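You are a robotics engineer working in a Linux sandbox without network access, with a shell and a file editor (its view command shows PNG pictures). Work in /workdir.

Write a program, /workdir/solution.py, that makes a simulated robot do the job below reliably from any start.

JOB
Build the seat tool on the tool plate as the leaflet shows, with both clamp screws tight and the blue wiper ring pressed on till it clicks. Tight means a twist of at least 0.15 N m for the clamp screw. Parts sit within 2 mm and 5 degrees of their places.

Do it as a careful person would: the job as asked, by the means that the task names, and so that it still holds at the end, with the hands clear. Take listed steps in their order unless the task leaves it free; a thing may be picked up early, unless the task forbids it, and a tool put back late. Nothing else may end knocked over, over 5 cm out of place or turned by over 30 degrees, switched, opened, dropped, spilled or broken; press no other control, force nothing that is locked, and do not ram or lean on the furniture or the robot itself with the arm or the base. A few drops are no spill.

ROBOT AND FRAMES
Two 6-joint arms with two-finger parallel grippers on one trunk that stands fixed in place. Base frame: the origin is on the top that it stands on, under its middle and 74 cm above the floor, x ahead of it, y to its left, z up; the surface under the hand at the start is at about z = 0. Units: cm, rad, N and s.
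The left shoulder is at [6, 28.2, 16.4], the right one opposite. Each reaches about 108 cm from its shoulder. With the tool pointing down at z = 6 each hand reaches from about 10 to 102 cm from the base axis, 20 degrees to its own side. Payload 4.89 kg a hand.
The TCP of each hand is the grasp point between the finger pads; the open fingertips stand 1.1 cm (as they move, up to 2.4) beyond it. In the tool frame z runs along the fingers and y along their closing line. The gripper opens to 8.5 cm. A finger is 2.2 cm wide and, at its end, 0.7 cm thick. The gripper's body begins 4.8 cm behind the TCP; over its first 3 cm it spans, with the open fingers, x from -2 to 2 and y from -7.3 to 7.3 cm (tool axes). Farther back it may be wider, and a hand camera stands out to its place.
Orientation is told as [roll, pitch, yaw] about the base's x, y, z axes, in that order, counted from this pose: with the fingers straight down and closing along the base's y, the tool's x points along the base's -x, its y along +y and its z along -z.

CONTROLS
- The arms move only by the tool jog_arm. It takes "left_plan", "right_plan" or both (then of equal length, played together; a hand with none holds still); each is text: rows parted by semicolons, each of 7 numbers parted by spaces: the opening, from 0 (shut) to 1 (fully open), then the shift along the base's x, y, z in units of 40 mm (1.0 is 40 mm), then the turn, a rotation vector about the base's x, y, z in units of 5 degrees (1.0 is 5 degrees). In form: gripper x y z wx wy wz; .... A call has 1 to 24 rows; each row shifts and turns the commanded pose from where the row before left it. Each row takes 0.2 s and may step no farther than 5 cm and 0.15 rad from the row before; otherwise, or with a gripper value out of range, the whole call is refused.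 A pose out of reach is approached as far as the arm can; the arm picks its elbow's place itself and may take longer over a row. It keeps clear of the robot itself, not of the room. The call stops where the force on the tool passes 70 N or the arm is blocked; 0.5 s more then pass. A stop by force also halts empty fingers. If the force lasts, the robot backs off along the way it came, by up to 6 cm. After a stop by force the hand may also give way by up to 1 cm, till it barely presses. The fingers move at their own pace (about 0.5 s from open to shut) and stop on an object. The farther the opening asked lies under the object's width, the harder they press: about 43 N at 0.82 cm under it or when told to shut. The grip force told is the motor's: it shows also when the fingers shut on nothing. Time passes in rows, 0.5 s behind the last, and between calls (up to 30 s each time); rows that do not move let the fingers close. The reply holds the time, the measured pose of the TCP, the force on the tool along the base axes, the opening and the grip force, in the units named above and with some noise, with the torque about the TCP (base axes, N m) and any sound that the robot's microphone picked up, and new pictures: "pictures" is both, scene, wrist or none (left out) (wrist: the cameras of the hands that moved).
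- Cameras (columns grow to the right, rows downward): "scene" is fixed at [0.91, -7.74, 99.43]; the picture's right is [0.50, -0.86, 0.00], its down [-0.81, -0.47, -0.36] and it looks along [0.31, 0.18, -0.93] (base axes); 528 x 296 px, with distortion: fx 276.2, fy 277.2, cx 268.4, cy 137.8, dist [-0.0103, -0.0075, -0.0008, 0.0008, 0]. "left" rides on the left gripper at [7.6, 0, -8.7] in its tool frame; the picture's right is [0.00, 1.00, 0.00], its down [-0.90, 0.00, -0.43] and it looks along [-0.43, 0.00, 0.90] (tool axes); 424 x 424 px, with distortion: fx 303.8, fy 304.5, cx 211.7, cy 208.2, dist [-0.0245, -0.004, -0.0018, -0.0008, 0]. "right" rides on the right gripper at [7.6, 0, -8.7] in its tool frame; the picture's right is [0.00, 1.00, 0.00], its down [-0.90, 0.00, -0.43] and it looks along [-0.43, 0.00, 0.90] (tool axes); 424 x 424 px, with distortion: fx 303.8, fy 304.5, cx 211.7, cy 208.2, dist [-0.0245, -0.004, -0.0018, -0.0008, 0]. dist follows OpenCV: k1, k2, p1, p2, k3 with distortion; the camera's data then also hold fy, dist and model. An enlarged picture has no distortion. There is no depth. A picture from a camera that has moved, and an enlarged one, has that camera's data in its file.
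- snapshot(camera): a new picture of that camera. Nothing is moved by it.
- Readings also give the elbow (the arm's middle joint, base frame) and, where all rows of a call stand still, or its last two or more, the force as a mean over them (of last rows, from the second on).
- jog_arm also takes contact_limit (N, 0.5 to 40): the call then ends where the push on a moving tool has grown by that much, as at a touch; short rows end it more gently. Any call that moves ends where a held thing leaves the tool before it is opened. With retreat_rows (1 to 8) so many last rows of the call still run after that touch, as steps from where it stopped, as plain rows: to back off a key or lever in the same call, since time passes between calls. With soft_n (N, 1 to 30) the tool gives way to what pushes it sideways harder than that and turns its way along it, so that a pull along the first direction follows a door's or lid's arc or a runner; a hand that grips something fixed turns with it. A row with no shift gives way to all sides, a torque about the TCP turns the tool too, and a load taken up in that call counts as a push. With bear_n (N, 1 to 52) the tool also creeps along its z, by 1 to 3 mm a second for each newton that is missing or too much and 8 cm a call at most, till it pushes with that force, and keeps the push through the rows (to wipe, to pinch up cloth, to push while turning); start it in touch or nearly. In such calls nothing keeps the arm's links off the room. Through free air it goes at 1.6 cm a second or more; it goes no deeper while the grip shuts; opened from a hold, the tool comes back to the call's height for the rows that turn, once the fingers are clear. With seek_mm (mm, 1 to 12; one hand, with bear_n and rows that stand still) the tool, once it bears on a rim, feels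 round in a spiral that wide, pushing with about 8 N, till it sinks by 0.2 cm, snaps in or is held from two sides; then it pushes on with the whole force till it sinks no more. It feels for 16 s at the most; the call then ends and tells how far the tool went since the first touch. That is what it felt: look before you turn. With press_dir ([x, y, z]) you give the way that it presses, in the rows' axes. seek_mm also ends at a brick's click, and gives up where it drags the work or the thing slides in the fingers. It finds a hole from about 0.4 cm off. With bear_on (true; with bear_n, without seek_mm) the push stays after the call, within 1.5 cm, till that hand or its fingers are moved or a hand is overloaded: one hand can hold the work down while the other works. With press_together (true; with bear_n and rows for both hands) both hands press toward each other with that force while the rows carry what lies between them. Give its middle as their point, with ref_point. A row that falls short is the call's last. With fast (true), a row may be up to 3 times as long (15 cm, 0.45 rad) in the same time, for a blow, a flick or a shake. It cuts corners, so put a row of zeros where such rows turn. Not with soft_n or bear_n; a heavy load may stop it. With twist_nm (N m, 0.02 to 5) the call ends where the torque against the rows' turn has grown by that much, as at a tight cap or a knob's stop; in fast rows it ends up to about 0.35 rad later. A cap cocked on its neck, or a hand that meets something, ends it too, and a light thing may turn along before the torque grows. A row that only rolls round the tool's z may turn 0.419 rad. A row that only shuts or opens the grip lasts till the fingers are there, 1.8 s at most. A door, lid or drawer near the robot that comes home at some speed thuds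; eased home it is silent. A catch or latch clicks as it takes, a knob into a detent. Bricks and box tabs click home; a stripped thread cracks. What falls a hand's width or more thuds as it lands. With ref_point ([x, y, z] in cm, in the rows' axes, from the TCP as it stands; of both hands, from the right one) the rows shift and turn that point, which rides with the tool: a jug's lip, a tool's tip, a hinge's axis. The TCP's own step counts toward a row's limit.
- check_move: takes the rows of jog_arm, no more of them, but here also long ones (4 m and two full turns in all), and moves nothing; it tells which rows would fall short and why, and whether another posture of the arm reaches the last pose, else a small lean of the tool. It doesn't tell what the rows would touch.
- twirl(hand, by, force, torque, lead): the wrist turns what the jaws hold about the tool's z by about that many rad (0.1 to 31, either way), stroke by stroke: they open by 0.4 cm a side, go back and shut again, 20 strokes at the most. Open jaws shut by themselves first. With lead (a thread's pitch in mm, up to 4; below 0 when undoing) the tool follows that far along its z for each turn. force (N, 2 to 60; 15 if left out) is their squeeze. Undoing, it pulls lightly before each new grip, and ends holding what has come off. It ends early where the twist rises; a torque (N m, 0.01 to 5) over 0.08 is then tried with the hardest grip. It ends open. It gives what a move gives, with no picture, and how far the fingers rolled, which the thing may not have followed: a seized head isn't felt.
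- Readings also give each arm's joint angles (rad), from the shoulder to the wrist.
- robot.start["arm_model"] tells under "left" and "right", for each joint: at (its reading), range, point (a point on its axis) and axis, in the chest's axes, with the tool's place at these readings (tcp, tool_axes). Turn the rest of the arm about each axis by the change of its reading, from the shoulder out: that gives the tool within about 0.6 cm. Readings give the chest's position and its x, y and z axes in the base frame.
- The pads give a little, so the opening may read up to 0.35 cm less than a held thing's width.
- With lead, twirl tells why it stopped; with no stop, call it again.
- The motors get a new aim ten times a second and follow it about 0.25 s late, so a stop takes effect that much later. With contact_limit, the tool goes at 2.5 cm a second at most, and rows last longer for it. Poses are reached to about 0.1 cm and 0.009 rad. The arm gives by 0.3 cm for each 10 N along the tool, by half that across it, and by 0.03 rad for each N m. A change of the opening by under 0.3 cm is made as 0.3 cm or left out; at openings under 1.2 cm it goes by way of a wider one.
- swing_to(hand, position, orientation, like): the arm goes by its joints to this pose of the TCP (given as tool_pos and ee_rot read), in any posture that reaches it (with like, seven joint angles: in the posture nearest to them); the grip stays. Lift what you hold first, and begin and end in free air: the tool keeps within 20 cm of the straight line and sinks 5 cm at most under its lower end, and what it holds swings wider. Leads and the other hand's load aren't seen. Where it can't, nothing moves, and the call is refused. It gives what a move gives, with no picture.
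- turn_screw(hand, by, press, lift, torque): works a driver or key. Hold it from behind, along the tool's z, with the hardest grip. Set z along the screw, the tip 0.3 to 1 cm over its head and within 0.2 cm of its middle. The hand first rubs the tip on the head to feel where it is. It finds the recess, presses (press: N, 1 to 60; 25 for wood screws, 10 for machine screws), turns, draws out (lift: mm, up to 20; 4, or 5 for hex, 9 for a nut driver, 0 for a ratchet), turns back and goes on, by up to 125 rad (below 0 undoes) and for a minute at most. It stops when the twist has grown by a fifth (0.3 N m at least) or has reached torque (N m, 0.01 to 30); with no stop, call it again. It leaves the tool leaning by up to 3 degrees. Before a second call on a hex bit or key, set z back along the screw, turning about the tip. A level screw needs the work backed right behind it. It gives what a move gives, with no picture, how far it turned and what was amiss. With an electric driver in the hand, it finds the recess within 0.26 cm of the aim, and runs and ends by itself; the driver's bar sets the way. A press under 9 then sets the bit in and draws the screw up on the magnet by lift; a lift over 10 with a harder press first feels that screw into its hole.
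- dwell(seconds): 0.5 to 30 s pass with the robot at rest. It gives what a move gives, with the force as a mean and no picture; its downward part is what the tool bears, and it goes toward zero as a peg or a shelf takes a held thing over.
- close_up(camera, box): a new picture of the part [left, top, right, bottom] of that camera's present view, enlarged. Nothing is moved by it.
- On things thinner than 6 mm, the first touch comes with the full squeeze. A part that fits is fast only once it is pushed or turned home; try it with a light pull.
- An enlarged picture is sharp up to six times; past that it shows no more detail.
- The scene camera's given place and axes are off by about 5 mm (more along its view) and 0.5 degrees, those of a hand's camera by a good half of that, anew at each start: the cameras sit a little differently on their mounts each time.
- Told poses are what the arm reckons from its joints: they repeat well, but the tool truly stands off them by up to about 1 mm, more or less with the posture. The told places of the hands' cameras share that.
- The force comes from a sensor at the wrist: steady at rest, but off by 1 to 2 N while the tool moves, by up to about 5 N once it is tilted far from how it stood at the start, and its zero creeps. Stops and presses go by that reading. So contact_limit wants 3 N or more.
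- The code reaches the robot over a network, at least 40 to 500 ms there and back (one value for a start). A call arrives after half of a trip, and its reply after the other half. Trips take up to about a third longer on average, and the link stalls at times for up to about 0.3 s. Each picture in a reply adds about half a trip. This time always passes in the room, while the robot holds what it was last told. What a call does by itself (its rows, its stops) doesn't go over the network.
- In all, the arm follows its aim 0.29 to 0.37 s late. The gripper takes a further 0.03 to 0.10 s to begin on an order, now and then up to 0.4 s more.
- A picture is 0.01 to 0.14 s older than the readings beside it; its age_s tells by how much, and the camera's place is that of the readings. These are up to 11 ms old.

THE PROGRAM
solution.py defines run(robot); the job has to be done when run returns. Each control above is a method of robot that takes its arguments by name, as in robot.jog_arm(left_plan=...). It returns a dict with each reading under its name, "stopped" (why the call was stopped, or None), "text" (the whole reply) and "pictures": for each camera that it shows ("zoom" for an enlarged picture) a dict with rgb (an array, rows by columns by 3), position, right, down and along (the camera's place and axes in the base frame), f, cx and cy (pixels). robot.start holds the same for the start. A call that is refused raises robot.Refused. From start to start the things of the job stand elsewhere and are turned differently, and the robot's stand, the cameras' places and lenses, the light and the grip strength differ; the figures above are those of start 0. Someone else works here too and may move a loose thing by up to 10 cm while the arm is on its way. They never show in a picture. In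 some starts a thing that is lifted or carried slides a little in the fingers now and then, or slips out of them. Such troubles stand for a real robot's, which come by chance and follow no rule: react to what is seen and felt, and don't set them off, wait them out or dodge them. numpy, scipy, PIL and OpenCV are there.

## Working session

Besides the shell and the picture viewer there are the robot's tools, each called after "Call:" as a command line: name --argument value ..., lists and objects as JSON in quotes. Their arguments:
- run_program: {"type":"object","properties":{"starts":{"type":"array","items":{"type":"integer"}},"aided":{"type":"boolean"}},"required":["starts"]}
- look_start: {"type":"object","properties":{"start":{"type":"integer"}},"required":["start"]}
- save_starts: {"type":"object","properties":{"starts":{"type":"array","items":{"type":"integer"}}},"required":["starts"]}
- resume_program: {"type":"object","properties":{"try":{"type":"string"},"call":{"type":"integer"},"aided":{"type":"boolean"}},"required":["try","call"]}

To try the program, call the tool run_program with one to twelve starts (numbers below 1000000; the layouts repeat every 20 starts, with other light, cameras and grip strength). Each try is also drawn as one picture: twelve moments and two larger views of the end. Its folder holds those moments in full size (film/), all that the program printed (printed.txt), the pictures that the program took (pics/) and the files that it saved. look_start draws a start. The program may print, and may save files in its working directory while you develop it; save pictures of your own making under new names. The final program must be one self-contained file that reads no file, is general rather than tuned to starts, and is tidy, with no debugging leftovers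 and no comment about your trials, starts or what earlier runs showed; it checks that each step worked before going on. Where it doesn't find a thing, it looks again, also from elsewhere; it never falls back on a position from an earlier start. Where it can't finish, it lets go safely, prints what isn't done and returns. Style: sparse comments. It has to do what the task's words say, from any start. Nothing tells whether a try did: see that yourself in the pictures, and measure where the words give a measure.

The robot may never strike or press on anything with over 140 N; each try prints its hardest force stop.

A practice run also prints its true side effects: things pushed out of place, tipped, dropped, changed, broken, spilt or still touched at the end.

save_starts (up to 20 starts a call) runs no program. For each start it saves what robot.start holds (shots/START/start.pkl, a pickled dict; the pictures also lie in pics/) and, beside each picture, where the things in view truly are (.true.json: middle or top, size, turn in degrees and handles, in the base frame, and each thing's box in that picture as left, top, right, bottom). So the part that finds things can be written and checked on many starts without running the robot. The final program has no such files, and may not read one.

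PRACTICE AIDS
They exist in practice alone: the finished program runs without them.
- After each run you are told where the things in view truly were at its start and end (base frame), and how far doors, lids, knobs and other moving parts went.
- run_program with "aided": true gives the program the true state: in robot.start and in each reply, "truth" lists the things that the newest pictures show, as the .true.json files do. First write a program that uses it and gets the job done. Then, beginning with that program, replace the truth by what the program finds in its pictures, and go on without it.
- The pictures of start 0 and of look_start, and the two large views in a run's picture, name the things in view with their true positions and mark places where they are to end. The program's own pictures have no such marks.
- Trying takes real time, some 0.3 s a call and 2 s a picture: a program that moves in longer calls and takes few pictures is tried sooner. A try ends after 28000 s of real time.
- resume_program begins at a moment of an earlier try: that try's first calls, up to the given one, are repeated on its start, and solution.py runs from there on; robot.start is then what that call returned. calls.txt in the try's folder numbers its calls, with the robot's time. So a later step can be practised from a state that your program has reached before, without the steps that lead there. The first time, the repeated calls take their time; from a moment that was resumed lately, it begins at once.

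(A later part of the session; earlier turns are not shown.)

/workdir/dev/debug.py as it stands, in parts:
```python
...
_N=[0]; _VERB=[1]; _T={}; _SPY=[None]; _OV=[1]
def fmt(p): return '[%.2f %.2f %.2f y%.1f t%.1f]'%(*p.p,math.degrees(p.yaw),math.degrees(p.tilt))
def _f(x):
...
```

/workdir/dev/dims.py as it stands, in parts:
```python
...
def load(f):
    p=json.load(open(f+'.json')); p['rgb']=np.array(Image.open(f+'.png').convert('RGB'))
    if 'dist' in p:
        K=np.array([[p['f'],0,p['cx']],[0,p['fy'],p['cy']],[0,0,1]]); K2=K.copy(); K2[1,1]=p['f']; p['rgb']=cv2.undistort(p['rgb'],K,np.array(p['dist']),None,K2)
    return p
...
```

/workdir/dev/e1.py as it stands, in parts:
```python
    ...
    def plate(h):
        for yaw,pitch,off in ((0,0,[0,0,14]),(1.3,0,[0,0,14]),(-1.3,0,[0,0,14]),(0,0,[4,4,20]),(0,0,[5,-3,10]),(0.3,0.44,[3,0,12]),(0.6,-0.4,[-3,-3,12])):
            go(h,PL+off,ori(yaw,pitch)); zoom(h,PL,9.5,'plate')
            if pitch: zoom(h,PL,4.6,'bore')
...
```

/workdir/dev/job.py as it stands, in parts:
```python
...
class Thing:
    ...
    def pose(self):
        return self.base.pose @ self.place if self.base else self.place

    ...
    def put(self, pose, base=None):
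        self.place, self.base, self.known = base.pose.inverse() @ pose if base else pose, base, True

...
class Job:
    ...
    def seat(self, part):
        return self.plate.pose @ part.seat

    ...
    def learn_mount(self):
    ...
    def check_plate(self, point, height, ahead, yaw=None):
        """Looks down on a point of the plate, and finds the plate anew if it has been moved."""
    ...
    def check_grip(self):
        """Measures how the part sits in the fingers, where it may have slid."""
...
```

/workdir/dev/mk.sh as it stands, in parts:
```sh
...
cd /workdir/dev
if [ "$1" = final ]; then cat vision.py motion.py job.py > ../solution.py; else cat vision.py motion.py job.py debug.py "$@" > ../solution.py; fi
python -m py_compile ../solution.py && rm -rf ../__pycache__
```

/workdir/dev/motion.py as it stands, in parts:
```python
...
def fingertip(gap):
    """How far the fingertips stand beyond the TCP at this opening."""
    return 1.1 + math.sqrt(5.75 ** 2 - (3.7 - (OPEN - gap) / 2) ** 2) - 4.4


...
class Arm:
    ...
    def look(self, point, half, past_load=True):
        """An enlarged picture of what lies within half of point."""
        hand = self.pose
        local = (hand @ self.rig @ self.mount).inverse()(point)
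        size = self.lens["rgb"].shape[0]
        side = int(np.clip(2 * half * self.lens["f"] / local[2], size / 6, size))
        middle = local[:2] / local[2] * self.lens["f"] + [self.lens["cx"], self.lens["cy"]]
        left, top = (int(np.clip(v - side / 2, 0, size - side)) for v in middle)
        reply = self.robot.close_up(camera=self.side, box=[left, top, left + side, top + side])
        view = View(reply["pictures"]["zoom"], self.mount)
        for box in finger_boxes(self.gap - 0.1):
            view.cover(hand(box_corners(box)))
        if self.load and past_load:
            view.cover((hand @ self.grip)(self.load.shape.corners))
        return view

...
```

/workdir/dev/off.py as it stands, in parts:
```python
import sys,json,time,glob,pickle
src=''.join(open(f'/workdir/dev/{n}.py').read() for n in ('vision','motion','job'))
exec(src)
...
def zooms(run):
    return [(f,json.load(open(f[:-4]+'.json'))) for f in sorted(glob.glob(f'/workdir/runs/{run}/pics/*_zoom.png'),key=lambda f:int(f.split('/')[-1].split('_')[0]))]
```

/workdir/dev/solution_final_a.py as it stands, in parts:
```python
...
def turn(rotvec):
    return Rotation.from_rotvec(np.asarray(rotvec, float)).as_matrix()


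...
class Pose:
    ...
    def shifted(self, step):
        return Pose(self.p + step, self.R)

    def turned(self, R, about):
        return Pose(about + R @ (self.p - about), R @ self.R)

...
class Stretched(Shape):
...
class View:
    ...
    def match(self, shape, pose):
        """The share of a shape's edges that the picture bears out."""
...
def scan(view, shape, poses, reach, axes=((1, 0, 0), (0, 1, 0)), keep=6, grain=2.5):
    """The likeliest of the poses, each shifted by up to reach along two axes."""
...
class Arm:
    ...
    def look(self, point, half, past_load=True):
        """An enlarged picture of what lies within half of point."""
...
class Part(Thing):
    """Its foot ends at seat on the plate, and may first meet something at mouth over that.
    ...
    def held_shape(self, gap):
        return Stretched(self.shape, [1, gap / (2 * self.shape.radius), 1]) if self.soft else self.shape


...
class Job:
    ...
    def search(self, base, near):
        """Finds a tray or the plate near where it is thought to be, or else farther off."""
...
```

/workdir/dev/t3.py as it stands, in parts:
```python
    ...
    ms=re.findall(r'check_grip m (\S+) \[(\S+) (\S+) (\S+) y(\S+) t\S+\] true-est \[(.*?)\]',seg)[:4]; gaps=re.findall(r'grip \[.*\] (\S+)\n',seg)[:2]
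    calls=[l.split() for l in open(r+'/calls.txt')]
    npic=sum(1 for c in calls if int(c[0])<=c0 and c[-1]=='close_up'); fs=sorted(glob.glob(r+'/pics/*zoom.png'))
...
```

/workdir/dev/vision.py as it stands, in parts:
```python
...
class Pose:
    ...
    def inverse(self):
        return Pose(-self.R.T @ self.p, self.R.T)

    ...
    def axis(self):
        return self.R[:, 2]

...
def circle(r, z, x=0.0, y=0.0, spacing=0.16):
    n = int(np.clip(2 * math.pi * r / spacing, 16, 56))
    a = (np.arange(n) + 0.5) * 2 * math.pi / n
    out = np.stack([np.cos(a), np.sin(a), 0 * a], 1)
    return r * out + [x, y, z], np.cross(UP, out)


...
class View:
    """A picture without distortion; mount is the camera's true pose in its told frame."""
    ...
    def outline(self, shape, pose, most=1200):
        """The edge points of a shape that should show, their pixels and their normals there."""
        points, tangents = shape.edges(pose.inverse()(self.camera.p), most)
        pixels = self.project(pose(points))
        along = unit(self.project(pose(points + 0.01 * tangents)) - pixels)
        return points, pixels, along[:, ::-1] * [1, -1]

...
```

Call:
resume_program --try "055_start117" --call 838 --aided true

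```text
start 117: the program ran to its end; ended at 1191 s after 1 calls; force stops 0; side effects: bush wiper is still touched; picture: runs/059_start117/film.png
truly, at the start (base frame, cm): tool plate middle [31.4, -4.1, 1.4], turned -169.0 degrees; bronze guide bush middle [32.5, 14.9, 3.0], turned -110.0 degrees; oval clamp middle [28.7, 24.8, 1.8], turned -110.0 degrees; seat mandrel middle [34.3, -18.3, 4.4], turned -90.0 degrees; pilot pin middle [34.3, -26.3, 3.6], turned -90.0 degrees; brass setting ring middle [27.5, -26.3, 1.6], turned -90.0 degrees; blue wiper ring middle [27.5, -18.3, 1.0], turned -90.0 degrees; seat tool leaflet middle [56.9, 1.9, 13.3], turned -103.0 degrees; yellow hex key middle [36.2, 23.8, 6.2], turned -110.0 degrees; mandrel tray middle [30.9, -22.3, 1.0], turned -90.0 degrees; bush tray middle [30.9, 21.0, 2.4], turned -110.0 degrees
truly, at the end (base frame, cm): tool plate middle [31.5, -4.1, 1.4], turned -168.0 degrees; bronze guide bush middle [31.5, -4.1, 3.3], turned -147.0 degrees; oval clamp middle [31.5, -4.1, 3.8], turned -169.0 degrees; seat mandrel middle [34.3, -18.3, 4.4], turned -90.0 degrees; pilot pin middle [34.3, -26.3, 3.6], turned -90.0 degrees; brass setting ring middle [27.5, -26.3, 1.6], turned -90.0 degrees; clamp screw middle [35.3, -3.3, 3.6], turned 60.0 degrees; clamp screw middle [27.7, -4.9, 3.6], turned 124.0 degrees; blue wiper ring middle [31.3, -4.1, 6.3], turned 164.0 degrees; mandrel tray middle [30.9, -22.3, 1.0], turned -90.0 degrees; seat tool leaflet middle [56.9, 1.9, 13.3], turned -103.0 degrees; bush tray middle [30.9, 21.0, 2.4], turned -110.0 degrees; yellow hex key middle [36.2, 23.8, 6.2], turned -110.0 degrees
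left_tool_pos: [31.32, -4.12, 8.36] | left_ee_rot: [-0.009, -0.021, -2.332] | left_wrist_force: [1.4, 1.0, 0.5] | left_finger_gap: 3.18 | left_grasp_force: 2.5
bronze guide bush [31.5, -4.1, 3.3] -147.0 0 [0.8, 5.8]
blue wiper ring [31.3, -4.1, 6.3] 164.0 0 [5.8, 6.8]
bush tray [30.9, 21.0, 2.4] -110.0 0 [0.0, 4.7]
```

```bash
cd /workdir; cat > dev/replay.py <<'E'
import sys,json,pickle,glob
src=''.join(open('/workdir/dev/'+f).read() for f in ('vision.py','motion.py','job.py'))
exec(src)
from PIL import Image
def pic(f):
    d=json.load(open(f.replace('.png','.json'))); d['rgb']=np.array(Image.open(f).convert('RGB')); return d
def zooms(run):
    rows=[l.split() for l in open(run+'/calls.txt')]
    zs=[int(r[0]) for r in rows if r[3]=='close_up']
    fs=sorted(glob.glob(run+'/pics/*_zoom.png'),key=lambda f:int(f.split('/')[-1].split('_')[0]))
    return dict(zip(zs,fs))
def fmt(p): return '[%.2f %.2f %.2f y%.1f t%.1f]'%(*p.p,math.degrees(p.yaw),math.degrees(p.tilt))
class R: Refused=ValueError
def make(run):
    st=dict(pickle.load(open(sorted(glob.glob('/workdir/runs/058_start113/st/*.pkl'))[0],'rb'))['start'])
    rigs={}
    R.start=st; job=Job(R)
    for a in (job.left,job.right): a.lens=pic(f'{run}/pics/000_{a.side}.png')
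    return job
def at(arm,f,gap):
    p=pic(f); hand=View(p,Pose()).told@arm.rig.inverse(); s=arm.side
    arm.reply={s+'_tool_pos':hand.p,s+'_ee_rot':Rotation.from_matrix(hand.R).as_euler('xyz'),s+'_finger_gap':gap}
    R.close_up=staticmethod(lambda **k: dict(pictures=dict(zoom=p))); return hand
ims=[]; LOUD=[1]; LAST=[]
_bf=fits
def fits(views,shape,guesses,spread,*more):
    r=_bf(views,shape,guesses,spread,*more); view=views[0]; m,pose=r[0]; LAST.append(r[0])
    if LOUD[0]:
        print('      fit',round(m,2),fmt(pose))
        I=view.rgb.copy(); I[view.free==0]=I[view.free==0]*.7
        for u in view.outline(shape,pose)[1]: cv2.circle(I,tuple(int(v) for v in np.round(u*16)),12,(255,0,255),-1,cv2.LINE_AA,4)
        ims.append(I)
    return r
def sheet(name='/tmp/o.png',w=3):
    while len(ims)%w: ims.append(0*ims[0])
    cv2.imwrite(name,np.vstack([np.hstack(ims[i:i+w]) for i in range(0,len(ims),w)])[...,::-1])
E
cat > /tmp/r117.py <<'E'
exec(open('/workdir/dev/replay.py').read())
run='/workdir/runs/055_start117'; Z=zooms(run); job=make(run); arm=job.arm=job.left
job.plate.put(Pose([31.5,-4.1,0],yaw=math.radians(11.7)))
for p in (job.bush,job.clamp): p.put(job.seat(p),job.plate)
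for p in job.screws: p.put(job.plate.pose@Pose([*p.seat.p[:2],2.14]),job.plate)
it=iter((797,800,803,806))
job.travel=lambda g: at(arm,Z[next(it)],8.5); job.first_in_reach=lambda p: None
LOUD[0]=0; job.learn_mount(); print('mount',arm.mount.p.round(2),fmt(job.plate.pose)); LOUD[0]=1
w=job.wiper; arm.load=w; w.base=None; w.known=False; arm.grip=Pose([0,0,-0.1-fingertip(4.28)])
for a,b,c in ((830,831,835),(905,906,910)):
    arm.grip=Pose([0,0,-0.1-fingertip(4.28)])
    job.hover=lambda *x: at(arm,Z[a],3.18)
    job.check_plate([0,0,0],0,0); print('plate',fmt(job.plate.pose))
    for n in (b,c):
        h=at(arm,Z[n],3.18); job.check_grip(); print(n,fmt(h),'grip',fmt(arm.grip),np.degrees(arm.grip.axis[:2]).round(1))
sheet(w=5)
E
python /tmp/r117.py
```

```text
mount [-0.18 -0.15  0.52] [31.50 -4.10 0.02 y12.8 t0.0]
      fit 0.69 [31.43 -4.04 0.02 y12.8 t0.0]
plate [31.43 -4.04 0.02 y12.8 t0.0]
      fit 0.8 [27.58 -8.25 8.25 y-133.2 t1.4]
      fit 0.82 [27.55 -8.29 8.19 y-133.2 t1.0]
831 [27.43 -8.42 10.62 y-133.2 t0.2] grip [-0.22 -0.00 -2.37 y0.0 t1.2] [ 1.2 -0.1]
      fit 0.84 [31.46 -3.98 7.12 y-133.5 t0.3]
      fit 0.85 [31.44 -4.00 7.08 y-133.5 t0.2]
835 [31.36 -4.10 9.52 y-133.5 t1.0] grip [-0.20 -0.00 -2.40 y-0.0 t1.2] [ 1.2 -0.1]
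      fit 0.69 [31.45 -4.06 0.02 y12.7 t0.0]
plate [31.45 -4.06 0.02 y12.7 t0.0]
      fit 0.52 [27.31 -8.39 8.27 y-133.6 t0.4]
      fit 0.67 [27.41 -8.36 8.53 y-133.6 t1.9]
906 [27.40 -8.34 10.58 y-133.6 t0.3] grip [0.02 0.01 -2.05 y0.0 t2.1] [-1.9 -1. ]
      fit 0.74 [31.49 -4.01 7.17 y-133.6 t1.1]
      fit 0.74 [31.49 -4.01 7.16 y-133.6 t1.1]
910 [31.48 -4.06 9.21 y-133.6 t2.1] grip [0.02 0.01 -2.04 y-0.0 t3.0] [-2.2 -2.1]
```

View /tmp/o.png

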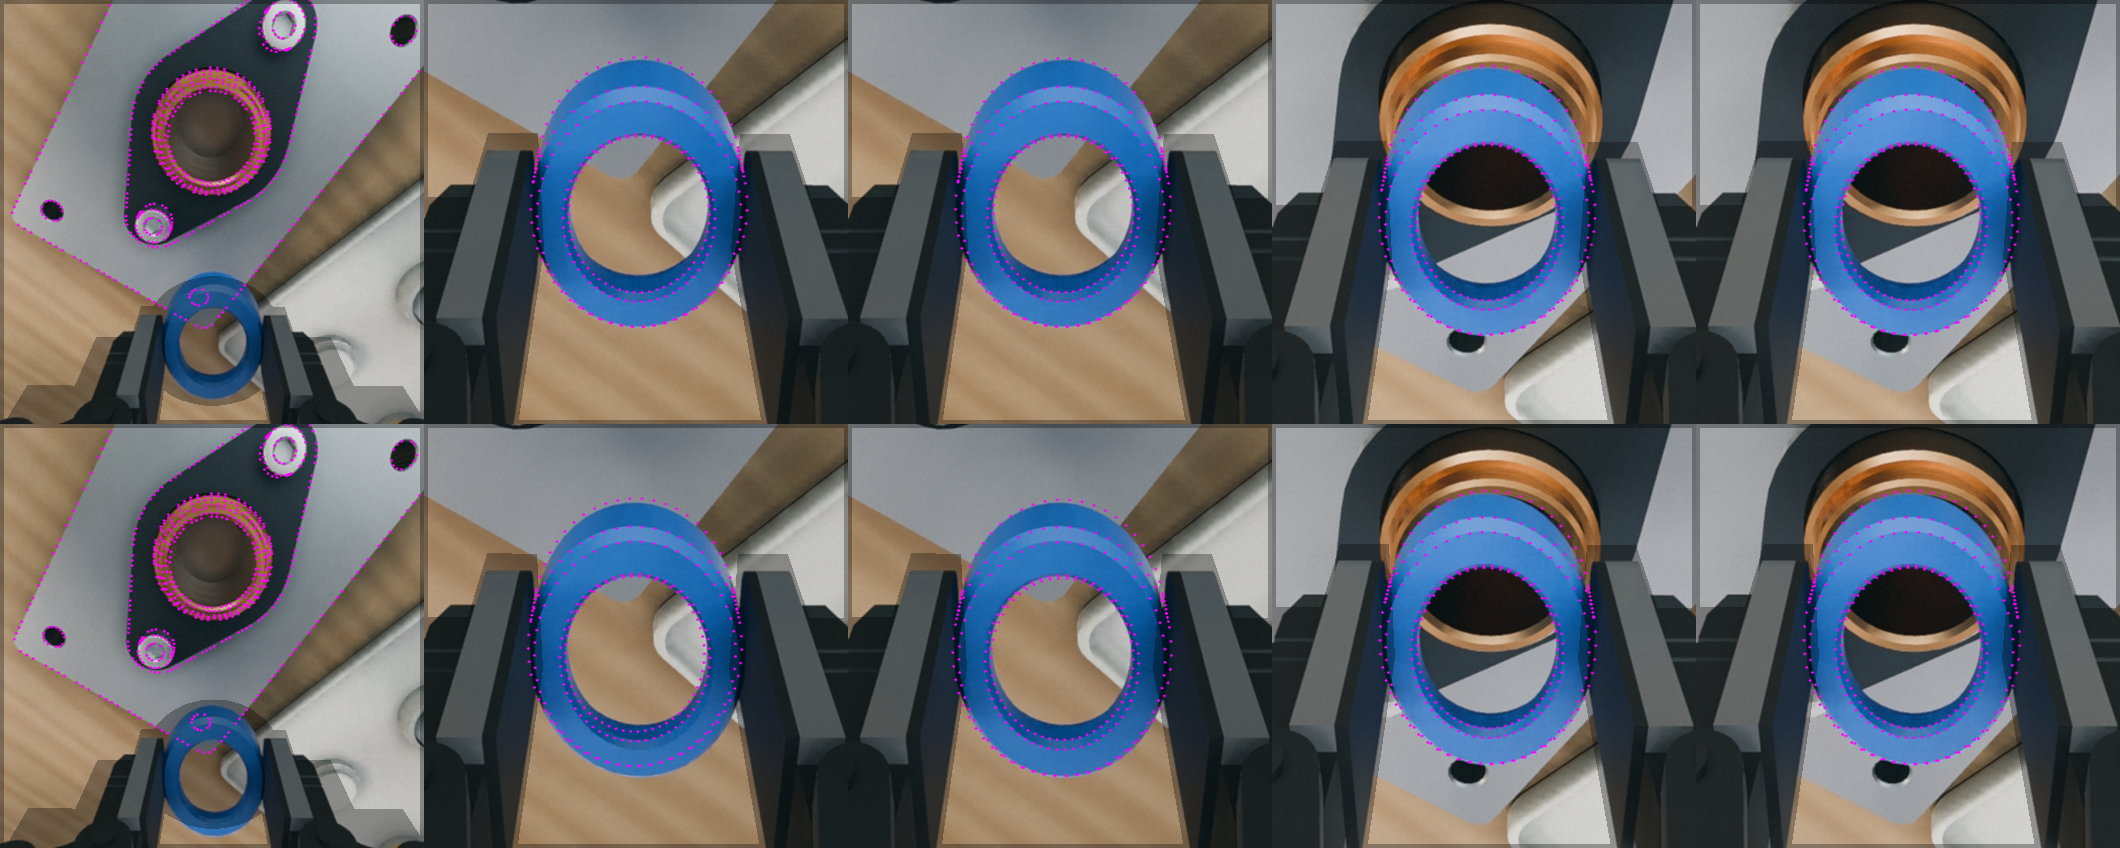

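Call:
resume_program --try "055_start117" --call 834 --aided true

```text
start 117: the program ran to its end; ended at 1187 s after 1 calls; force stops 0; side effects: bush wiper is still touched; picture: runs/060_start117/film.png
truly, at the start (base frame, cm): tool plate middle [31.4, -4.1, 1.4], turned -169.0 degrees; bronze guide bush middle [32.5, 14.9, 3.0], turned -110.0 degrees; oval clamp middle [28.7, 24.8, 1.8], turned -110.0 degrees; seat mandrel middle [34.3, -18.3, 4.4], turned -90.0 degrees; pilot pin middle [34.3, -26.3, 3.6], turned -90.0 degrees; brass setting ring middle [27.5, -26.3, 1.6], turned -90.0 degrees; blue wiper ring middle [27.5, -18.3, 1.0], turned -90.0 degrees; seat tool leaflet middle [56.9, 1.9, 13.3], turned -103.0 degrees; yellow hex key middle [36.2, 23.8, 6.2], turned -110.0 degrees; mandrel tray middle [30.9, -22.3, 1.0], turned -90.0 degrees; bush tray middle [30.9, 21.0, 2.4], turned -110.0 degrees
truly, at the end (base frame, cm): tool plate middle [31.5, -4.1, 1.4], turned -168.0 degrees; bronze guide bush middle [31.5, -4.1, 3.3], turned -147.0 degrees; oval clamp middle [31.5, -4.1, 3.8], turned -169.0 degrees; seat mandrel middle [34.3, -18.3, 4.4], turned -90.0 degrees; pilot pin middle [34.3, -26.3, 3.6], turned -90.0 degrees; brass setting ring middle [27.5, -26.3, 1.6], turned -90.0 degrees; clamp screw middle [35.3, -3.3, 3.6], turned 60.0 degrees; clamp screw middle [27.7, -4.9, 3.6], turned 124.0 degrees; blue wiper ring middle [31.4, -4.1, 7.5], turned 164.0 degrees; mandrel tray middle [30.9, -22.3, 1.0], turned -90.0 degrees; seat tool leaflet middle [56.9, 1.9, 13.3], turned -103.0 degrees; bush tray middle [30.9, 21.0, 2.4], turned -110.0 degrees; yellow hex key middle [36.2, 23.8, 6.2], turned -110.0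 degrees
left_tool_pos: [31.33, -4.1, 9.52] | left_ee_rot: [-0.003, -0.016, -2.332] | left_wrist_force: [0.9, -0.2, -1.0] | left_finger_gap: 3.18 | left_grasp_force: 2.4
bronze guide bush [31.5, -4.1, 3.3] -147.0 0 [0.8, 5.8]
blue wiper ring [31.4, -4.1, 7.5] 164.0 1 [6.9, 8.0]
bush tray [30.9, 21.0, 2.4] -110.0 0 [0.0, 4.7]
```

Call:
resume_program --try "055_start117" --call 837 --aided true

```text
start 117: the program ran to its end; ended at 1189 s after 1 calls; force stops 0; side effects: bush wiper is still touched; picture: runs/061_start117/film.png
truly, at the start (base frame, cm): tool plate middle [31.4, -4.1, 1.4], turned -169.0 degrees; bronze guide bush middle [32.5, 14.9, 3.0], turned -110.0 degrees; oval clamp middle [28.7, 24.8, 1.8], turned -110.0 degrees; seat mandrel middle [34.3, -18.3, 4.4], turned -90.0 degrees; pilot pin middle [34.3, -26.3, 3.6], turned -90.0 degrees; brass setting ring middle [27.5, -26.3, 1.6], turned -90.0 degrees; blue wiper ring middle [27.5, -18.3, 1.0], turned -90.0 degrees; seat tool leaflet middle [56.9, 1.9, 13.3], turned -103.0 degrees; yellow hex key middle [36.2, 23.8, 6.2], turned -110.0 degrees; mandrel tray middle [30.9, -22.3, 1.0], turned -90.0 degrees; bush tray middle [30.9, 21.0, 2.4], turned -110.0 degrees
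truly, at the end (base frame, cm): tool plate middle [31.5, -4.1, 1.4], turned -168.0 degrees; bronze guide bush middle [31.5, -4.1, 3.3], turned -147.0 degrees; oval clamp middle [31.5, -4.1, 3.8], turned -169.0 degrees; seat mandrel middle [34.3, -18.3, 4.4], turned -90.0 degrees; pilot pin middle [34.3, -26.3, 3.6], turned -90.0 degrees; brass setting ring middle [27.5, -26.3, 1.6], turned -90.0 degrees; clamp screw middle [35.3, -3.3, 3.6], turned 60.0 degrees; clamp screw middle [27.7, -4.9, 3.6], turned 124.0 degrees; blue wiper ring middle [31.4, -4.1, 6.5], turned 164.0 degrees; mandrel tray middle [30.9, -22.3, 1.0], turned -90.0 degrees; seat tool leaflet middle [56.9, 1.9, 13.3], turned -103.0 degrees; bush tray middle [30.9, 21.0, 2.4], turned -110.0 degrees; yellow hex key middle [36.2, 23.8, 6.2], turned -110.0 degrees
left_tool_pos: [31.32, -4.12, 8.54] | left_ee_rot: [-0.003, -0.016, -2.332] | left_wrist_force: [1.5, 1.4, -1.0] | left_finger_gap: 3.18 | left_grasp_force: 2.4
bronze guide bush [31.5, -4.1, 3.3] -147.0 0 [0.8, 5.8]
blue wiper ring [31.4, -4.1, 6.5] 164.0 1 [5.9, 7.0]
bush tray [30.9, 21.0, 2.4] -110.0 0 [0.0, 4.7]
```

```bash
cd /workdir; for f in runs/05[234]*/log.txt runs/033*/log.txt; do awk -v f=$f '/lay_wiper/{p=1} /press_wiper/{p=0} p&&/check_grip/{l=$0} p&&/^    grip/{g=g" "$2" "$3" "$4; t=l} p&&/seated m/{s=$0} END{sub(/.*true-est/,"",t); sub(/.*seated m/,"",s); print substr(f,6,11), g, "|", t, "|", s}' $f; done | cut -c1-200
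```

```text
052_start1/  |  | 
052_start2/  |  | 
052_start3/  |  | 
052_start4/  |  | 
052_start5/  |  | 
052_start7/  |  | 
052_start8/  |  | 
052_start9/  |  | 
053_start10  |  | 
053_start12  |  | 
053_start18  |  | 
053_start2/  |  | 
053_start4/  |  | 
053_start7/  |  | 
054_start1/  [-0.07 0.04 -2.37 [-0.01 0.05 -2.38 |  [ 0.02 -0.03  0.07] tilt 1 |  0.86 [17.41 8.19 5.26 y-11.1 t0.3] true-est [-0.01 -0.09  0.04] tilt 0
054_start10  [-0.06 -0.01 -2.33 [-0.02 0.00 -2.35 |  [ 0.03 -0.01 -0.06] tilt 1 |  0.89 [26.07 0.08 5.37 y44.4 t0.2] true-est [ 0.03  0.02 -0.07] tilt 0
054_start11  [-0.18 -0.04 -2.40 [-0.11 -0.02 -2.43 |  [ 0.03 -0.02  0.04] tilt 1 |  0.89 [26.13 3.89 5.29 y-6.8 t0.1] true-est [-0.03  0.01  0.01] tilt 0
054_start13  [-0.08 -0.01 -2.38 [-0.03 -0.03 -2.40 |  [ 0.03  0.02 -0.09] tilt 1 |  0.85 [31.26 -4.17 5.32 y-15.7 t0.2] true-est [-0.06  0.07 -0.02] tilt 0
054_start14  [-0.10 0.03 -2.39 [-0.06 0.03 -2.40 |  [-0.01 -0.04 -0.06] tilt 1 |  0.87 [33.88 -10.48 5.29 y-2.6 t0.2] true-est [-0.08 -0.02  0.01] tilt 0
054_start18  [-0.06 0.07 -2.50 [-0.08 0.03 -2.48 |  [-0.09  0.04 -0.02] tilt 1 |  0.89 [29.45 6.79 5.32 y31.6 t0.3] true-est [-0.05  0.01 -0.02] tilt 0
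054_start6/  [-0.04 -0.00 -2.67 [-0.07 -0.02 -2.65 |  [-0.    0.02 -0.02] tilt 1 |  0.86 [27.16 2.88 5.32 y-33.4 t0.4] true-est [ 0.04  0.02 -0.02] tilt 0
054_start7/  [-0.01 0.03 -2.52 [-0.03 0.05 -2.52 |  [-0.11  0.01 -0.01] tilt 1 |  0.86 [31.80 -9.27 5.33 y-10.6 t0.3] true-est [-0.1   0.07 -0.03] tilt 0
033_start12  [-0.02 0.06 -2.34 [-0.05 0.02 -2.34 [-0.11 0.05 -2.35 [-0.07 0.03 -2.19 |  [-0.04 -0.14 -0.26] tilt 9 |  0.88 [27.91 -6.16 5.30 y76.8 t0.3] true-est [-0.01  0.06  0.  ] tilt 0
033_start13  [-0.07 -0.01 -2.55 [-0.03 -0.01 -2.53 |  [ 0.05  0.   -0.08] tilt 1 |  0.86 [31.19 -4.13 5.35 y-15.6 t0.0] true-est [ 0.01  0.03 -0.05] tilt 0
033_start14  |  | 
033_start2/  [-0.09 -0.01 -2.34 [-0.03 -0.00 -2.35 |  [ 0.08 -0.11 -0.15] tilt 1 |  0.93 [29.55 -3.69 5.36 y-10.4 t0.1] true-est [ 0.05 -0.01 -0.06] tilt 0
```

```bash
cd /workdir; python - <<'E'
import glob,re,numpy as np,math
def nums(s): return np.array([float(x) for x in re.findall(r'-?\d+\.?\d*(?:e[-+]\d+)?',s)])
out=[]
for f in sorted(glob.glob('runs/0[2-5]*/log.txt')):
    L=open(f).read().split('\n')
    for i,l in enumerate(L):
        if re.match(r'#\d+ t\d+ lay_wiper',l):
            plate=None;grips=[];fitsl=[];seat=None;last=[]
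            for m in L[i+1:i+60]:
                if 'check_plate m' in m and not grips: plate=nums(m.split('[')[1])
                if 'check_grip m' in m: last.append(m)
                if m.startswith('    grip'):
                    a=[float(x.split(' m ')[1].split()[0]) for x in last]; k=1 if a[1]>a[0]+.06 else 0
                    grips.append((nums(m.split('[')[1]),last[k],k)); last=[]
                if 'seated m' in m: seat=m; break
                if '!!' in m: break
            if len(grips)==2 and seat and 'true-est' in seat and 'true-est' in grips[1][1]:
                g,ln,k=grips[1]; est=nums(ln.split('[')[1].split(']')[0]); te=nums(ln.split('true-est')[1])
                s=nums(seat.split('[')[1].split(']')[0]); ste=nums(seat.split('true-est')[1])
                err=te[:2]-(s[:2]+ste[:2]-plate[:2]); yaw=math.radians(est[3]-g[3])
                ex=err@[math.cos(yaw),math.sin(yaw)]; ey=err@[-math.sin(yaw),math.cos(yaw)]
                out.append((g[0],g[1],g[2],ex,ey,te[2]-ste[2],k)); print(f[5:-8].ljust(13),'grip %.2f %.2f %.2f err x %.2f y %.2f z %.2f slid %d'%out[-1],'tilt',te[3],ste[3],seat.split(' m ')[1][:4])
o=np.array(out); print(o.mean(0).round(3),o.std(0).round(3)); print(np.corrcoef(o.T).round(2)[3])
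E
```

```text
027_start17   grip -0.12 0.04 -2.51 err x -0.01 y 0.01 z 0.01 slid 0 tilt 1.0 0.0 0.89
027_start32   grip -0.05 0.06 -2.40 err x 0.04 y -0.02 z 0.01 slid 0 tilt 1.0 0.0 0.90
027_start6    grip 0.00 -0.03 -2.43 err x 0.09 y -0.03 z 0.03 slid 0 tilt 1.0 0.0 0.84
030_start5    grip -0.12 0.03 -2.67 err x 0.05 y -0.05 z 0.02 slid 0 tilt 1.0 0.0 0.89
032_start7    grip 0.05 0.01 -2.44 err x 0.07 y 0.03 z -0.05 slid 0 tilt 1.0 0.0 0.86
033_start12   grip -0.05 0.02 -2.34 err x -0.04 y -7.62 z 5.21 slid 0 tilt 1.0 0.0 0.14
033_start12   grip -0.07 0.03 -2.19 err x 0.19 y -0.02 z -0.26 slid 1 tilt 9.0 0.0 0.88
033_start13   grip -0.03 -0.01 -2.53 err x 0.02 y -0.03 z -0.02 slid 0 tilt 1.0 0.0 0.86
033_start2    grip -0.03 -0.00 -2.35 err x 0.12 y -0.04 z -0.10 slid 0 tilt 1.0 0.0 0.93
035_start15   grip -0.14 0.01 -2.38 err x 0.15 y 0.01 z -0.15 slid 0 tilt 2.0 0.0 0.91
035_start16   grip -0.09 -0.01 -2.32 err x 0.11 y -0.08 z 0.02 slid 0 tilt 1.0 0.0 0.89
035_start18   grip -0.04 0.04 -2.50 err x 0.09 y -0.03 z -0.03 slid 0 tilt 0.0 0.0 0.88
054_start1    grip -0.01 0.05 -2.38 err x 0.05 y 0.05 z 0.00 slid 0 tilt 1.0 0.0 0.86
054_start10   grip -0.02 0.00 -2.35 err x 0.04 y 0.01 z -0.01 slid 0 tilt 1.0 0.0 0.89
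054_start11   grip -0.11 -0.02 -2.43 err x 0.07 y -0.03 z -0.02 slid 0 tilt 1.0 0.0 0.89
054_start13   grip -0.03 -0.03 -2.40 err x 0.08 y 0.03 z -0.11 slid 0 tilt 1.0 0.0 0.85
054_start14   grip -0.06 0.03 -2.40 err x 0.07 y 0.03 z -0.07 slid 0 tilt 1.0 0.0 0.87
054_start18   grip -0.08 0.03 -2.48 err x 0.02 y -0.08 z 0.02 slid 0 tilt 1.0 0.0 0.89
054_start6    grip -0.07 -0.02 -2.65 err x -0.05 y -0.04 z 0.03 slid 0 tilt 1.0 0.0 0.86
054_start7    grip -0.03 0.05 -2.52 err x 0.01 y -0.08 z 0.03 slid 0 tilt 1.0 0.0 0.86
[-0.055  0.014 -2.433  0.058 -0.4    0.228  0.05 ] [0.045 0.027 0.109 0.058 1.658 1.145 0.218]
[-0.05 -0.11  0.59  1.    0.4  -0.44  0.52]
```

```bash
cd /workdir; cat > dev/gripset.py <<'E'
exec(open('/workdir/dev/replay.py').read())
import re,os
def nums(s): return np.array([float(x) for x in re.findall(r'-?\d+\.?\d*(?:e[-+]\d+)?',s)])
cases=[]
for f in sorted(glob.glob('/workdir/runs/0[2-5]*/log.txt')):
    run=os.path.dirname(f); L=open(f).read().split('\n')
    if not L[0].startswith('#0 '): continue
    try: Z=zooms(run)
    except Exception: continue
    for i,l in enumerate(L):
        m=re.match(r'#(\d+) t\d+ (lay_wiper|insert) (.*)',l)
        if not m: continue
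        n=int(m.group(1)); plates=[];grips=[];last=[];seat=None
        for x in L[i+1:i+70]:
            if re.search('check_plate m|search m',x) and not grips: plates.append(nums(x.split('[')[1]))
            if 'check_grip m' in x: last.append(x)
            if x.startswith('    grip'): grips.append((float(x.split()[-1]),last[0])); last=[]
            if 'seated m' in x: seat=x; break
            if '!!' in x: break
        if len(plates)!=1 or len(grips)!=2: continue
        try: st=pickle.load(open(f'{run}/st/{n}.pkl','rb')); k=0 if st['arm']=='left' else 1; mount,_,load,grip=st['arms'][k]
        except Exception as e: continue
        zs=[z for z in sorted(Z) if z>n][1:3]
        true=[nums(g[1].split('[')[1])[:3]+nums(g[1].split('true-est')[1])[:3] if 'true-est' in g[1] else None for g in grips]
        tilt=[nums(g[1].split('true-est')[1])[3] if 'true-est' in g[1] else None for g in grips]
        bias=np.zeros(3)
        if seat and 'true-est' in seat and 'screw' not in m.group(3):
            bias[:2]=nums(seat.split('[')[1])[:2]+nums(seat.split('true-est')[1])[:2]-plates[0][:2]
            if abs(bias).max()>.25: bias*=0
        cases.append(dict(run=run,name=m.group(3),side=st['arm'],mount=mount,grip=grip,files=[Z[z] for z in zs],gaps=[g[0] for g in grips],true=true,tilt=tilt,bias=bias))
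pickle.dump(cases,open('/workdir/dev/gripset.pkl','wb'))
import collections; print(collections.Counter(c['name'] for c in cases))
E
python dev/gripset.py
cat > dev/gt.py <<'E'
exec(open('/workdir/dev/replay.py').read())
from multiprocessing import Pool
cv2.setNumThreads(1)
CASES=pickle.load(open('/workdir/dev/gripset.pkl','rb')); LOUD[0]=0
def one(c,prep=None):
    job=make(c['run']); arm=job.arm=getattr(job,c['side']); arm.mount=Pose(*c['mount'])
    arm.load=next(t for t in job.things if t.name==c['name']); arm.grip=Pose(*c['grip']); out=[]
    if prep: prep(arm)
    for f,gap,true,tilt in zip(c['files'],c['gaps'],c['true'],c['tilt']):
        hand=at(arm,f,gap); LAST.clear()
        try: job.check_grip()
        except Trouble: pass
        est=hand@arm.grip
        err=np.full(3,np.nan) if true is None else (true+UP*arm.load.shape.height/2-c['bias']-est(arm.load.shape.middle))@turn(UP*hand.yaw)
        out.append(dict(ms=[m for m,_ in LAST],grip=arm.grip,err=err,tilt=tilt,est=math.degrees(est.tilt)))
    return out
E
nproc; cat > /tmp/w1.py <<'E'
exec(open('/workdir/dev/gt.py').read())
W=[c for c in CASES if 'wiper' in c['name'] and c['tilt'][1] is not None and c['tilt'][1]<4 and abs(c['bias']).max()>0]
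def trial(a):
    sag,sx=a
    Part.held_shape=lambda self,gap: Stretched(self.shape,[sx,gap/(2*self.shape.radius),1])
    def prep(arm): arm.grip=arm.grip.shifted(-UP*sag)
    r=[one(c,prep)[1] for c in W]; e=np.array([x['err'] for x in r]); e=e[abs(e).max(1)<1]
    return a,len(e),e.mean(0).round(3),e.std(0).round(3),abs(e[:,0]).max().round(2),np.mean([x['ms'][0] for x in r]).round(3),sum(x['ms'][1]>x['ms'][0]+.06 for x in r)
for r in Pool(4).imap(trial,[(0,1),(.07,1),(.14,1),(0,.98),(.07,.98),(0,1.02),(.07,1.02),(.14,1.02)]): print(*r)
E
OMP_NUM_THREADS=1 python /tmp/w1.py
```

```text
Counter({'guide bush': 52, 'oval clamp': 50, 'first clamp screw': 48, 'second clamp screw': 38, 'wiper ring': 19, 'seat mandrel': 19, 'pilot pin': 18, 'setting ring': 18})
2
(0, 1) 18 [ 0.071 -0.019 -0.078] [0.05  0.038 0.067] 0.16 0.84 0
(0.07, 1) 18 [ 0.055 -0.019 -0.058] [0.043 0.039 0.063] 0.14 0.841 0
(0.14, 1) 18 [ 0.039 -0.019 -0.037] [0.036 0.039 0.059] 0.11 0.84 0
(0, 0.98) 18 [ 0.106 -0.019 -0.125] [0.042 0.038 0.062] 0.18 0.831 0
(0.07, 0.98) 18 [ 0.091 -0.019 -0.104] [0.036 0.039 0.06 ] 0.16 0.832 0
(0, 1.02) 18 [ 0.038 -0.019 -0.034] [0.053 0.039 0.071] 0.14 0.827 0
(0.07, 1.02) 18 [ 0.035 -0.019 -0.03 ] [0.045 0.039 0.062] 0.13 0.827 0
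(0.14, 1.02) 18 [ 0.015 -0.019 -0.005] [0.042 0.039 0.063] 0.1 0.825 0
```

```bash
cd /workdir; cat > /tmp/w2.py <<'E'
exec(open('/workdir/dev/gt.py').read())
W=[c for c in CASES if 'wiper' in c['name'] and c['tilt'][1] is not None and c['tilt'][1]<4 and abs(c['bias']).max()>0]
def row(c):
    r=one(c)[1]; return c['run'][14:],c['grip'][0].round(2),r['grip'].p.round(2),(r['grip'].p+r['err']).round(2),c['gaps'][1],c['mount'][0].round(2)
for r in Pool(2).imap(row,W): print(*r)
def trial(a):
    sag,sx=a
    Part.held_shape=lambda self,gap: Stretched(self.shape,[sx,gap/(2*self.shape.radius),1])
    def prep(arm): arm.grip=arm.grip.shifted(-UP*sag)
    r=[one(c,prep)[1] for c in W]; e=np.array([x['err'] for x in r]); e=e[abs(e).max(1)<1]
    return a,len(e),e.mean(0).round(3),e.std(0).round(3),abs(e[:,0]).max().round(2),np.mean([x['ms'][0] for x in r]).round(3),sum(x['ms'][1]>x['ms'][0]+.06 for x in r)
for r in Pool(2).imap(trial,[(.2,1),(.25,1),(.15,1.01),(.2,1.01)]): print(*r)
E
OMP_NUM_THREADS=1 python /tmp/w2.py
```

```text
027_start17 [-0.01 -0.   -2.36] [-0.12  0.07 -2.45] [-0.08  0.08 -2.51] 3.19 [ 0.17 -0.23  0.76]
027_start32 [ 0.01  0.   -2.31] [-0.05  0.05 -2.39] [-0.01  0.03 -2.43] 3.21 [0.07 0.36 0.06]
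027_start6 [ 0.01 -0.   -2.38] [-0.01  0.   -2.43] [ 0.07 -0.03 -2.49] 3.21 [-0.    0.21  0.65]
030_start5 [-0.02  0.   -2.45] [-0.09  0.02 -2.63] [-0.05 -0.03 -2.73] 3.2 [0.12 0.06 0.03]
032_start7 [ 0.02 -0.   -2.39] [ 0.05  0.03 -2.44] [ 0.12  0.06 -2.52] 3.21 [-0.1  -0.1  -0.29]
033_start13 [ 0.02 -0.   -2.31] [-0.11  0.03 -2.42] [-0.01 -0.01 -2.58] 3.2 [-0.01 -0.03 -0.22]
033_start2 [ 0.05 -0.   -2.29] [-0.05  0.   -2.35] [ 0.08 -0.04 -2.53] 3.19 [-0.04  0.02 -0.04]
035_start15 [ 0.01 -0.   -2.35] [-0.15 -0.01 -2.4 ] [ 0.01 -0.   -2.61] 3.18 [0.05 0.07 0.24]
035_start16 [-0.01 -0.   -2.28] [-0.09  0.04 -2.31] [ 0.02 -0.04 -2.38] 3.18 [-0.16 -0.24  0.13]
035_start18 [-0.03 -0.   -2.32] [-0.12  0.05 -2.43] [ 0.05  0.01 -2.59] 3.2 [-0.34  0.18  0.65]
054_start1 [-0.02 -0.   -2.31] [-0.01  0.06 -2.37] [ 0.04  0.11 -2.32] 3.19 [0.23 0.   0.03]
054_start10 [ 0.04 -0.   -2.29] [-0.04  0.   -2.35] [-0.01  0.02 -2.42] 3.21 [-0.05  0.16  0.43]
054_start11 [-0.   -0.   -2.32] [-0.09 -0.01 -2.42] [-0.03 -0.04 -2.42] 3.2 [-0.19 -0.19  0.39]
054_start13 [ 0.05 -0.   -2.33] [-0.05  0.02 -2.4 ] [ 0.04  0.05 -2.53] 3.2 [-0.   -0.03 -0.2 ]
054_start14 [ 0.01 -0.   -2.36] [-0.09  0.02 -2.4 ] [-0.01  0.05 -2.47] 3.19 [-0.01 -0.15  0.63]
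054_start18 [ 0.   -0.   -2.29] [-0.12  0.07 -2.39] [-0.05 -0.   -2.45] 3.2 [-0.32  0.23  0.67]
054_start6 [-0.02 -0.   -2.34] [-0.06 -0.01 -2.61] [-0.1  -0.05 -2.62] 3.21 [-0.01  0.16  0.71]
054_start7 [ 0.06 -0.   -2.33] [-0.02  0.06 -2.51] [-0.02 -0.01 -2.51] 3.21 [-0.05 -0.06 -0.29]
(0.2, 1) 18 [ 0.023 -0.019 -0.016] [0.035 0.039 0.058] 0.1 0.829 0
(0.25, 1) 18 [ 0.018 -0.019 -0.009] [0.041 0.039 0.061] 0.11 0.828 0
(0.15, 1.01) 18 [ 0.021 -0.018 -0.013] [0.04  0.039 0.061] 0.1 0.834 0
(0.2, 1.01) 18 [ 0.006 -0.018  0.006] [0.036 0.039 0.06 ] 0.09 0.826 0
```

```bash
cd /workdir; cat > /tmp/s1.py <<'E'
exec(open('/workdir/dev/gt.py').read())
run='/workdir/runs/055_start113'
BAD=[dict(run=run,name='second clamp screw',side='right',mount=(np.array([.14,.08,-.1]),turn(np.array([4.89,5.41,2.42])/1000)),grip=(np.array([x,0,z]),np.eye(3)),files=[run+'/pics/166_zoom.png',run+'/pics/170_zoom.png'],gaps=[1.31,1.31],true=[None,None],tilt=[None,None],bias=0) for x,z in((0,-4.66),(.03,-4.63),(-.03,-4.7))]
S=[c for c in CASES if 'screw' in c['name']]
def cg(side,rolls,always=False):
    def check_grip(self):
        arm, hand = self.arm, self.arm.pose
        shape, near = arm.load.held_shape(arm.gap), hand @ arm.grip
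        view = arm.look(near(shape.middle), shape.half + 1.0, past_load=False)
        ahead, across, up = hand.R.T
        def attempt(poses, reach, axes, doubt):
            spread = [0.1 + doubt, 0.08, 0.03 + 4 * doubt, side, 0.01 + doubt, 0.04 * bool(shape.period)]
            return fits([view], shape, scan(view, shape, poses, reach, axes), spread, 4.0, hand.R)[0]
        pads = hand([0, 0, -1.5])
        firm = attempt([near.turned(turn(ahead*r),pads) for r in rolls], 0.16, (ahead, across), 0)
        slid = attempt([near.shifted(across * y) for y in np.arange(-0.12, 0.13, 0.04)], 1.5, (ahead, up), 0.06)
        match, pose = slid if slid[0] > firm[0] + 0.06 else firm
        if always:
            swung = attempt([near.turned(turn(across * angle), pads) for angle in np.arange(-0.6, 0.61, 0.05)], 1.5, (ahead, up), 0.1)
            g=hand.inverse()@swung[1]; SW.append((round(match,2),round(swung[0],2),round(math.degrees(g.tilt)),g([0,0,2.6]).round(2)))
        arm.grip = hand.inverse() @ pose
    return check_grip
SW=[]
if __name__=='__main__' and len(sys.argv)<2:
  for a in ((.012,[0],1),(.04,[0],1),(.04,[-.05,0,.05],1)):
    Job.check_grip=cg(*a)
    for c in BAD:
        SW.clear(); r=one(c); print(a,[(np.round(x['ms'],2),fmt(x['grip'])) for x in r]); print('     ',SW)
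E
OMP_NUM_THREADS=1 python /tmp/s1.py 2>&1 | sed 's/np.float64//g; s/array//g'
```

```text
(0.012, [0], 1) [(([0.54, 0.64, 0.57]), '[0.10 -0.09 -4.89 y-0.0 t1.2]'), (([0.67, 0.78, 0.78]), '[-0.02 -0.10 -4.67 y-0.0 t2.0]')]
      [((0.64), (0.57), 32, ([ 1.01,  0.02, -3.2 ])), ((0.78), (0.78), 2, ([-0.05, -0.02, -2.08]))]
(0.012, [0], 1) [(([0.46, 0.59, 0.64]), '[0.15 -0.10 -4.97 y0.0 t1.1]'), (([0.62, 0.78, 0.78]), '[-0.02 -0.10 -4.67 y-0.0 t1.9]')]
      [((0.59), (0.64), 32, ([ 0.82,  0.02, -2.9 ])), ((0.78), (0.78), 2, ([-0.05, -0.02, -2.08]))]
(0.012, [0], 1) [(([0.54, 0.64, 0.59]), '[0.11 -0.10 -4.89 y-0.0 t1.2]'), (([0.67, 0.78, 0.78]), '[-0.02 -0.10 -4.67 y-0.0 t2.0]')]
      [((0.64), (0.59), 32, ([ 0.99,  0.02, -3.16])), ((0.78), (0.78), 2, ([-0.06, -0.02, -2.06]))]
(0.04, [0], 1) [(([0.59, 0.66, 0.57]), '[0.10 -0.11 -4.89 y-0.0 t1.7]'), (([0.68, 0.77, 0.56]), '[0.00 -0.11 -4.71 y-0.0 t2.2]')]
      [((0.66), (0.57), 32, ([ 1.09,  0.02, -3.32])), ((0.77), (0.56), 33, ([ 1.06, -0.04, -3.21]))]
(0.04, [0], 1) [(([0.51, 0.67, 0.58]), '[0.10 -0.11 -4.90 y-0.0 t1.8]'), (([0.67, 0.77, 0.54]), '[0.01 -0.11 -4.73 y-0.0 t2.2]')]
      [((0.67), (0.58), 32, ([ 1.01,  0.01, -3.2 ])), ((0.77), (0.54), 33, ([ 1.08, -0.04, -3.23]))]
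(0.04, [0], 1) [(([0.6 , 0.67, 0.64]), '[0.10 -0.11 -4.90 y-0.0 t1.7]'), (([0.68, 0.77, 0.54]), '[0.01 -0.11 -4.72 y-0.0 t2.2]')]
      [((0.67), (0.64), 33, ([ 1.08,  0.02, -3.3 ])), ((0.77), (0.54), 33, ([ 1.08, -0.04, -3.23]))]
(0.04, [-0.05, 0, 0.05], 1) [(([0.72, 0.66, 0.57]), '[-0.05 -0.11 -4.66 y-0.0 t3.1]'), (([0.78, 0.76, 0.78]), '[-0.03 -0.11 -4.66 y-0.0 t2.0]')]
      [((0.72), (0.57), 32, ([ 1.09,  0.02, -3.32])), ((0.78), (0.78), 3, ([-0.13,  0.02, -1.97]))]
(0.04, [-0.05, 0, 0.05], 1) [(([0.7 , 0.67, 0.58]), '[-0.08 -0.11 -4.63 y-0.0 t3.1]'), (([0.78, 0.77, 0.77]), '[-0.05 -0.11 -4.64 y-0.0 t2.0]')]
      [((0.7), (0.58), 32, ([ 1.01,  0.01, -3.2 ])), ((0.78), (0.77), 3, ([-0.12,  0.02, -1.99]))]
(0.04, [-0.05, 0, 0.05], 1) [(([0.75, 0.67, 0.64]), '[-0.03 -0.11 -4.70 y-0.0 t3.2]'), (([0.77, 0.77, 0.78]), '[-0.01 -0.11 -4.70 y-0.0 t2.0]')]
      [((0.75), (0.64), 33, ([ 1.08,  0.02, -3.3 ])), ((0.77), (0.78), 3, ([-0.12,  0.02, -1.98]))]
```

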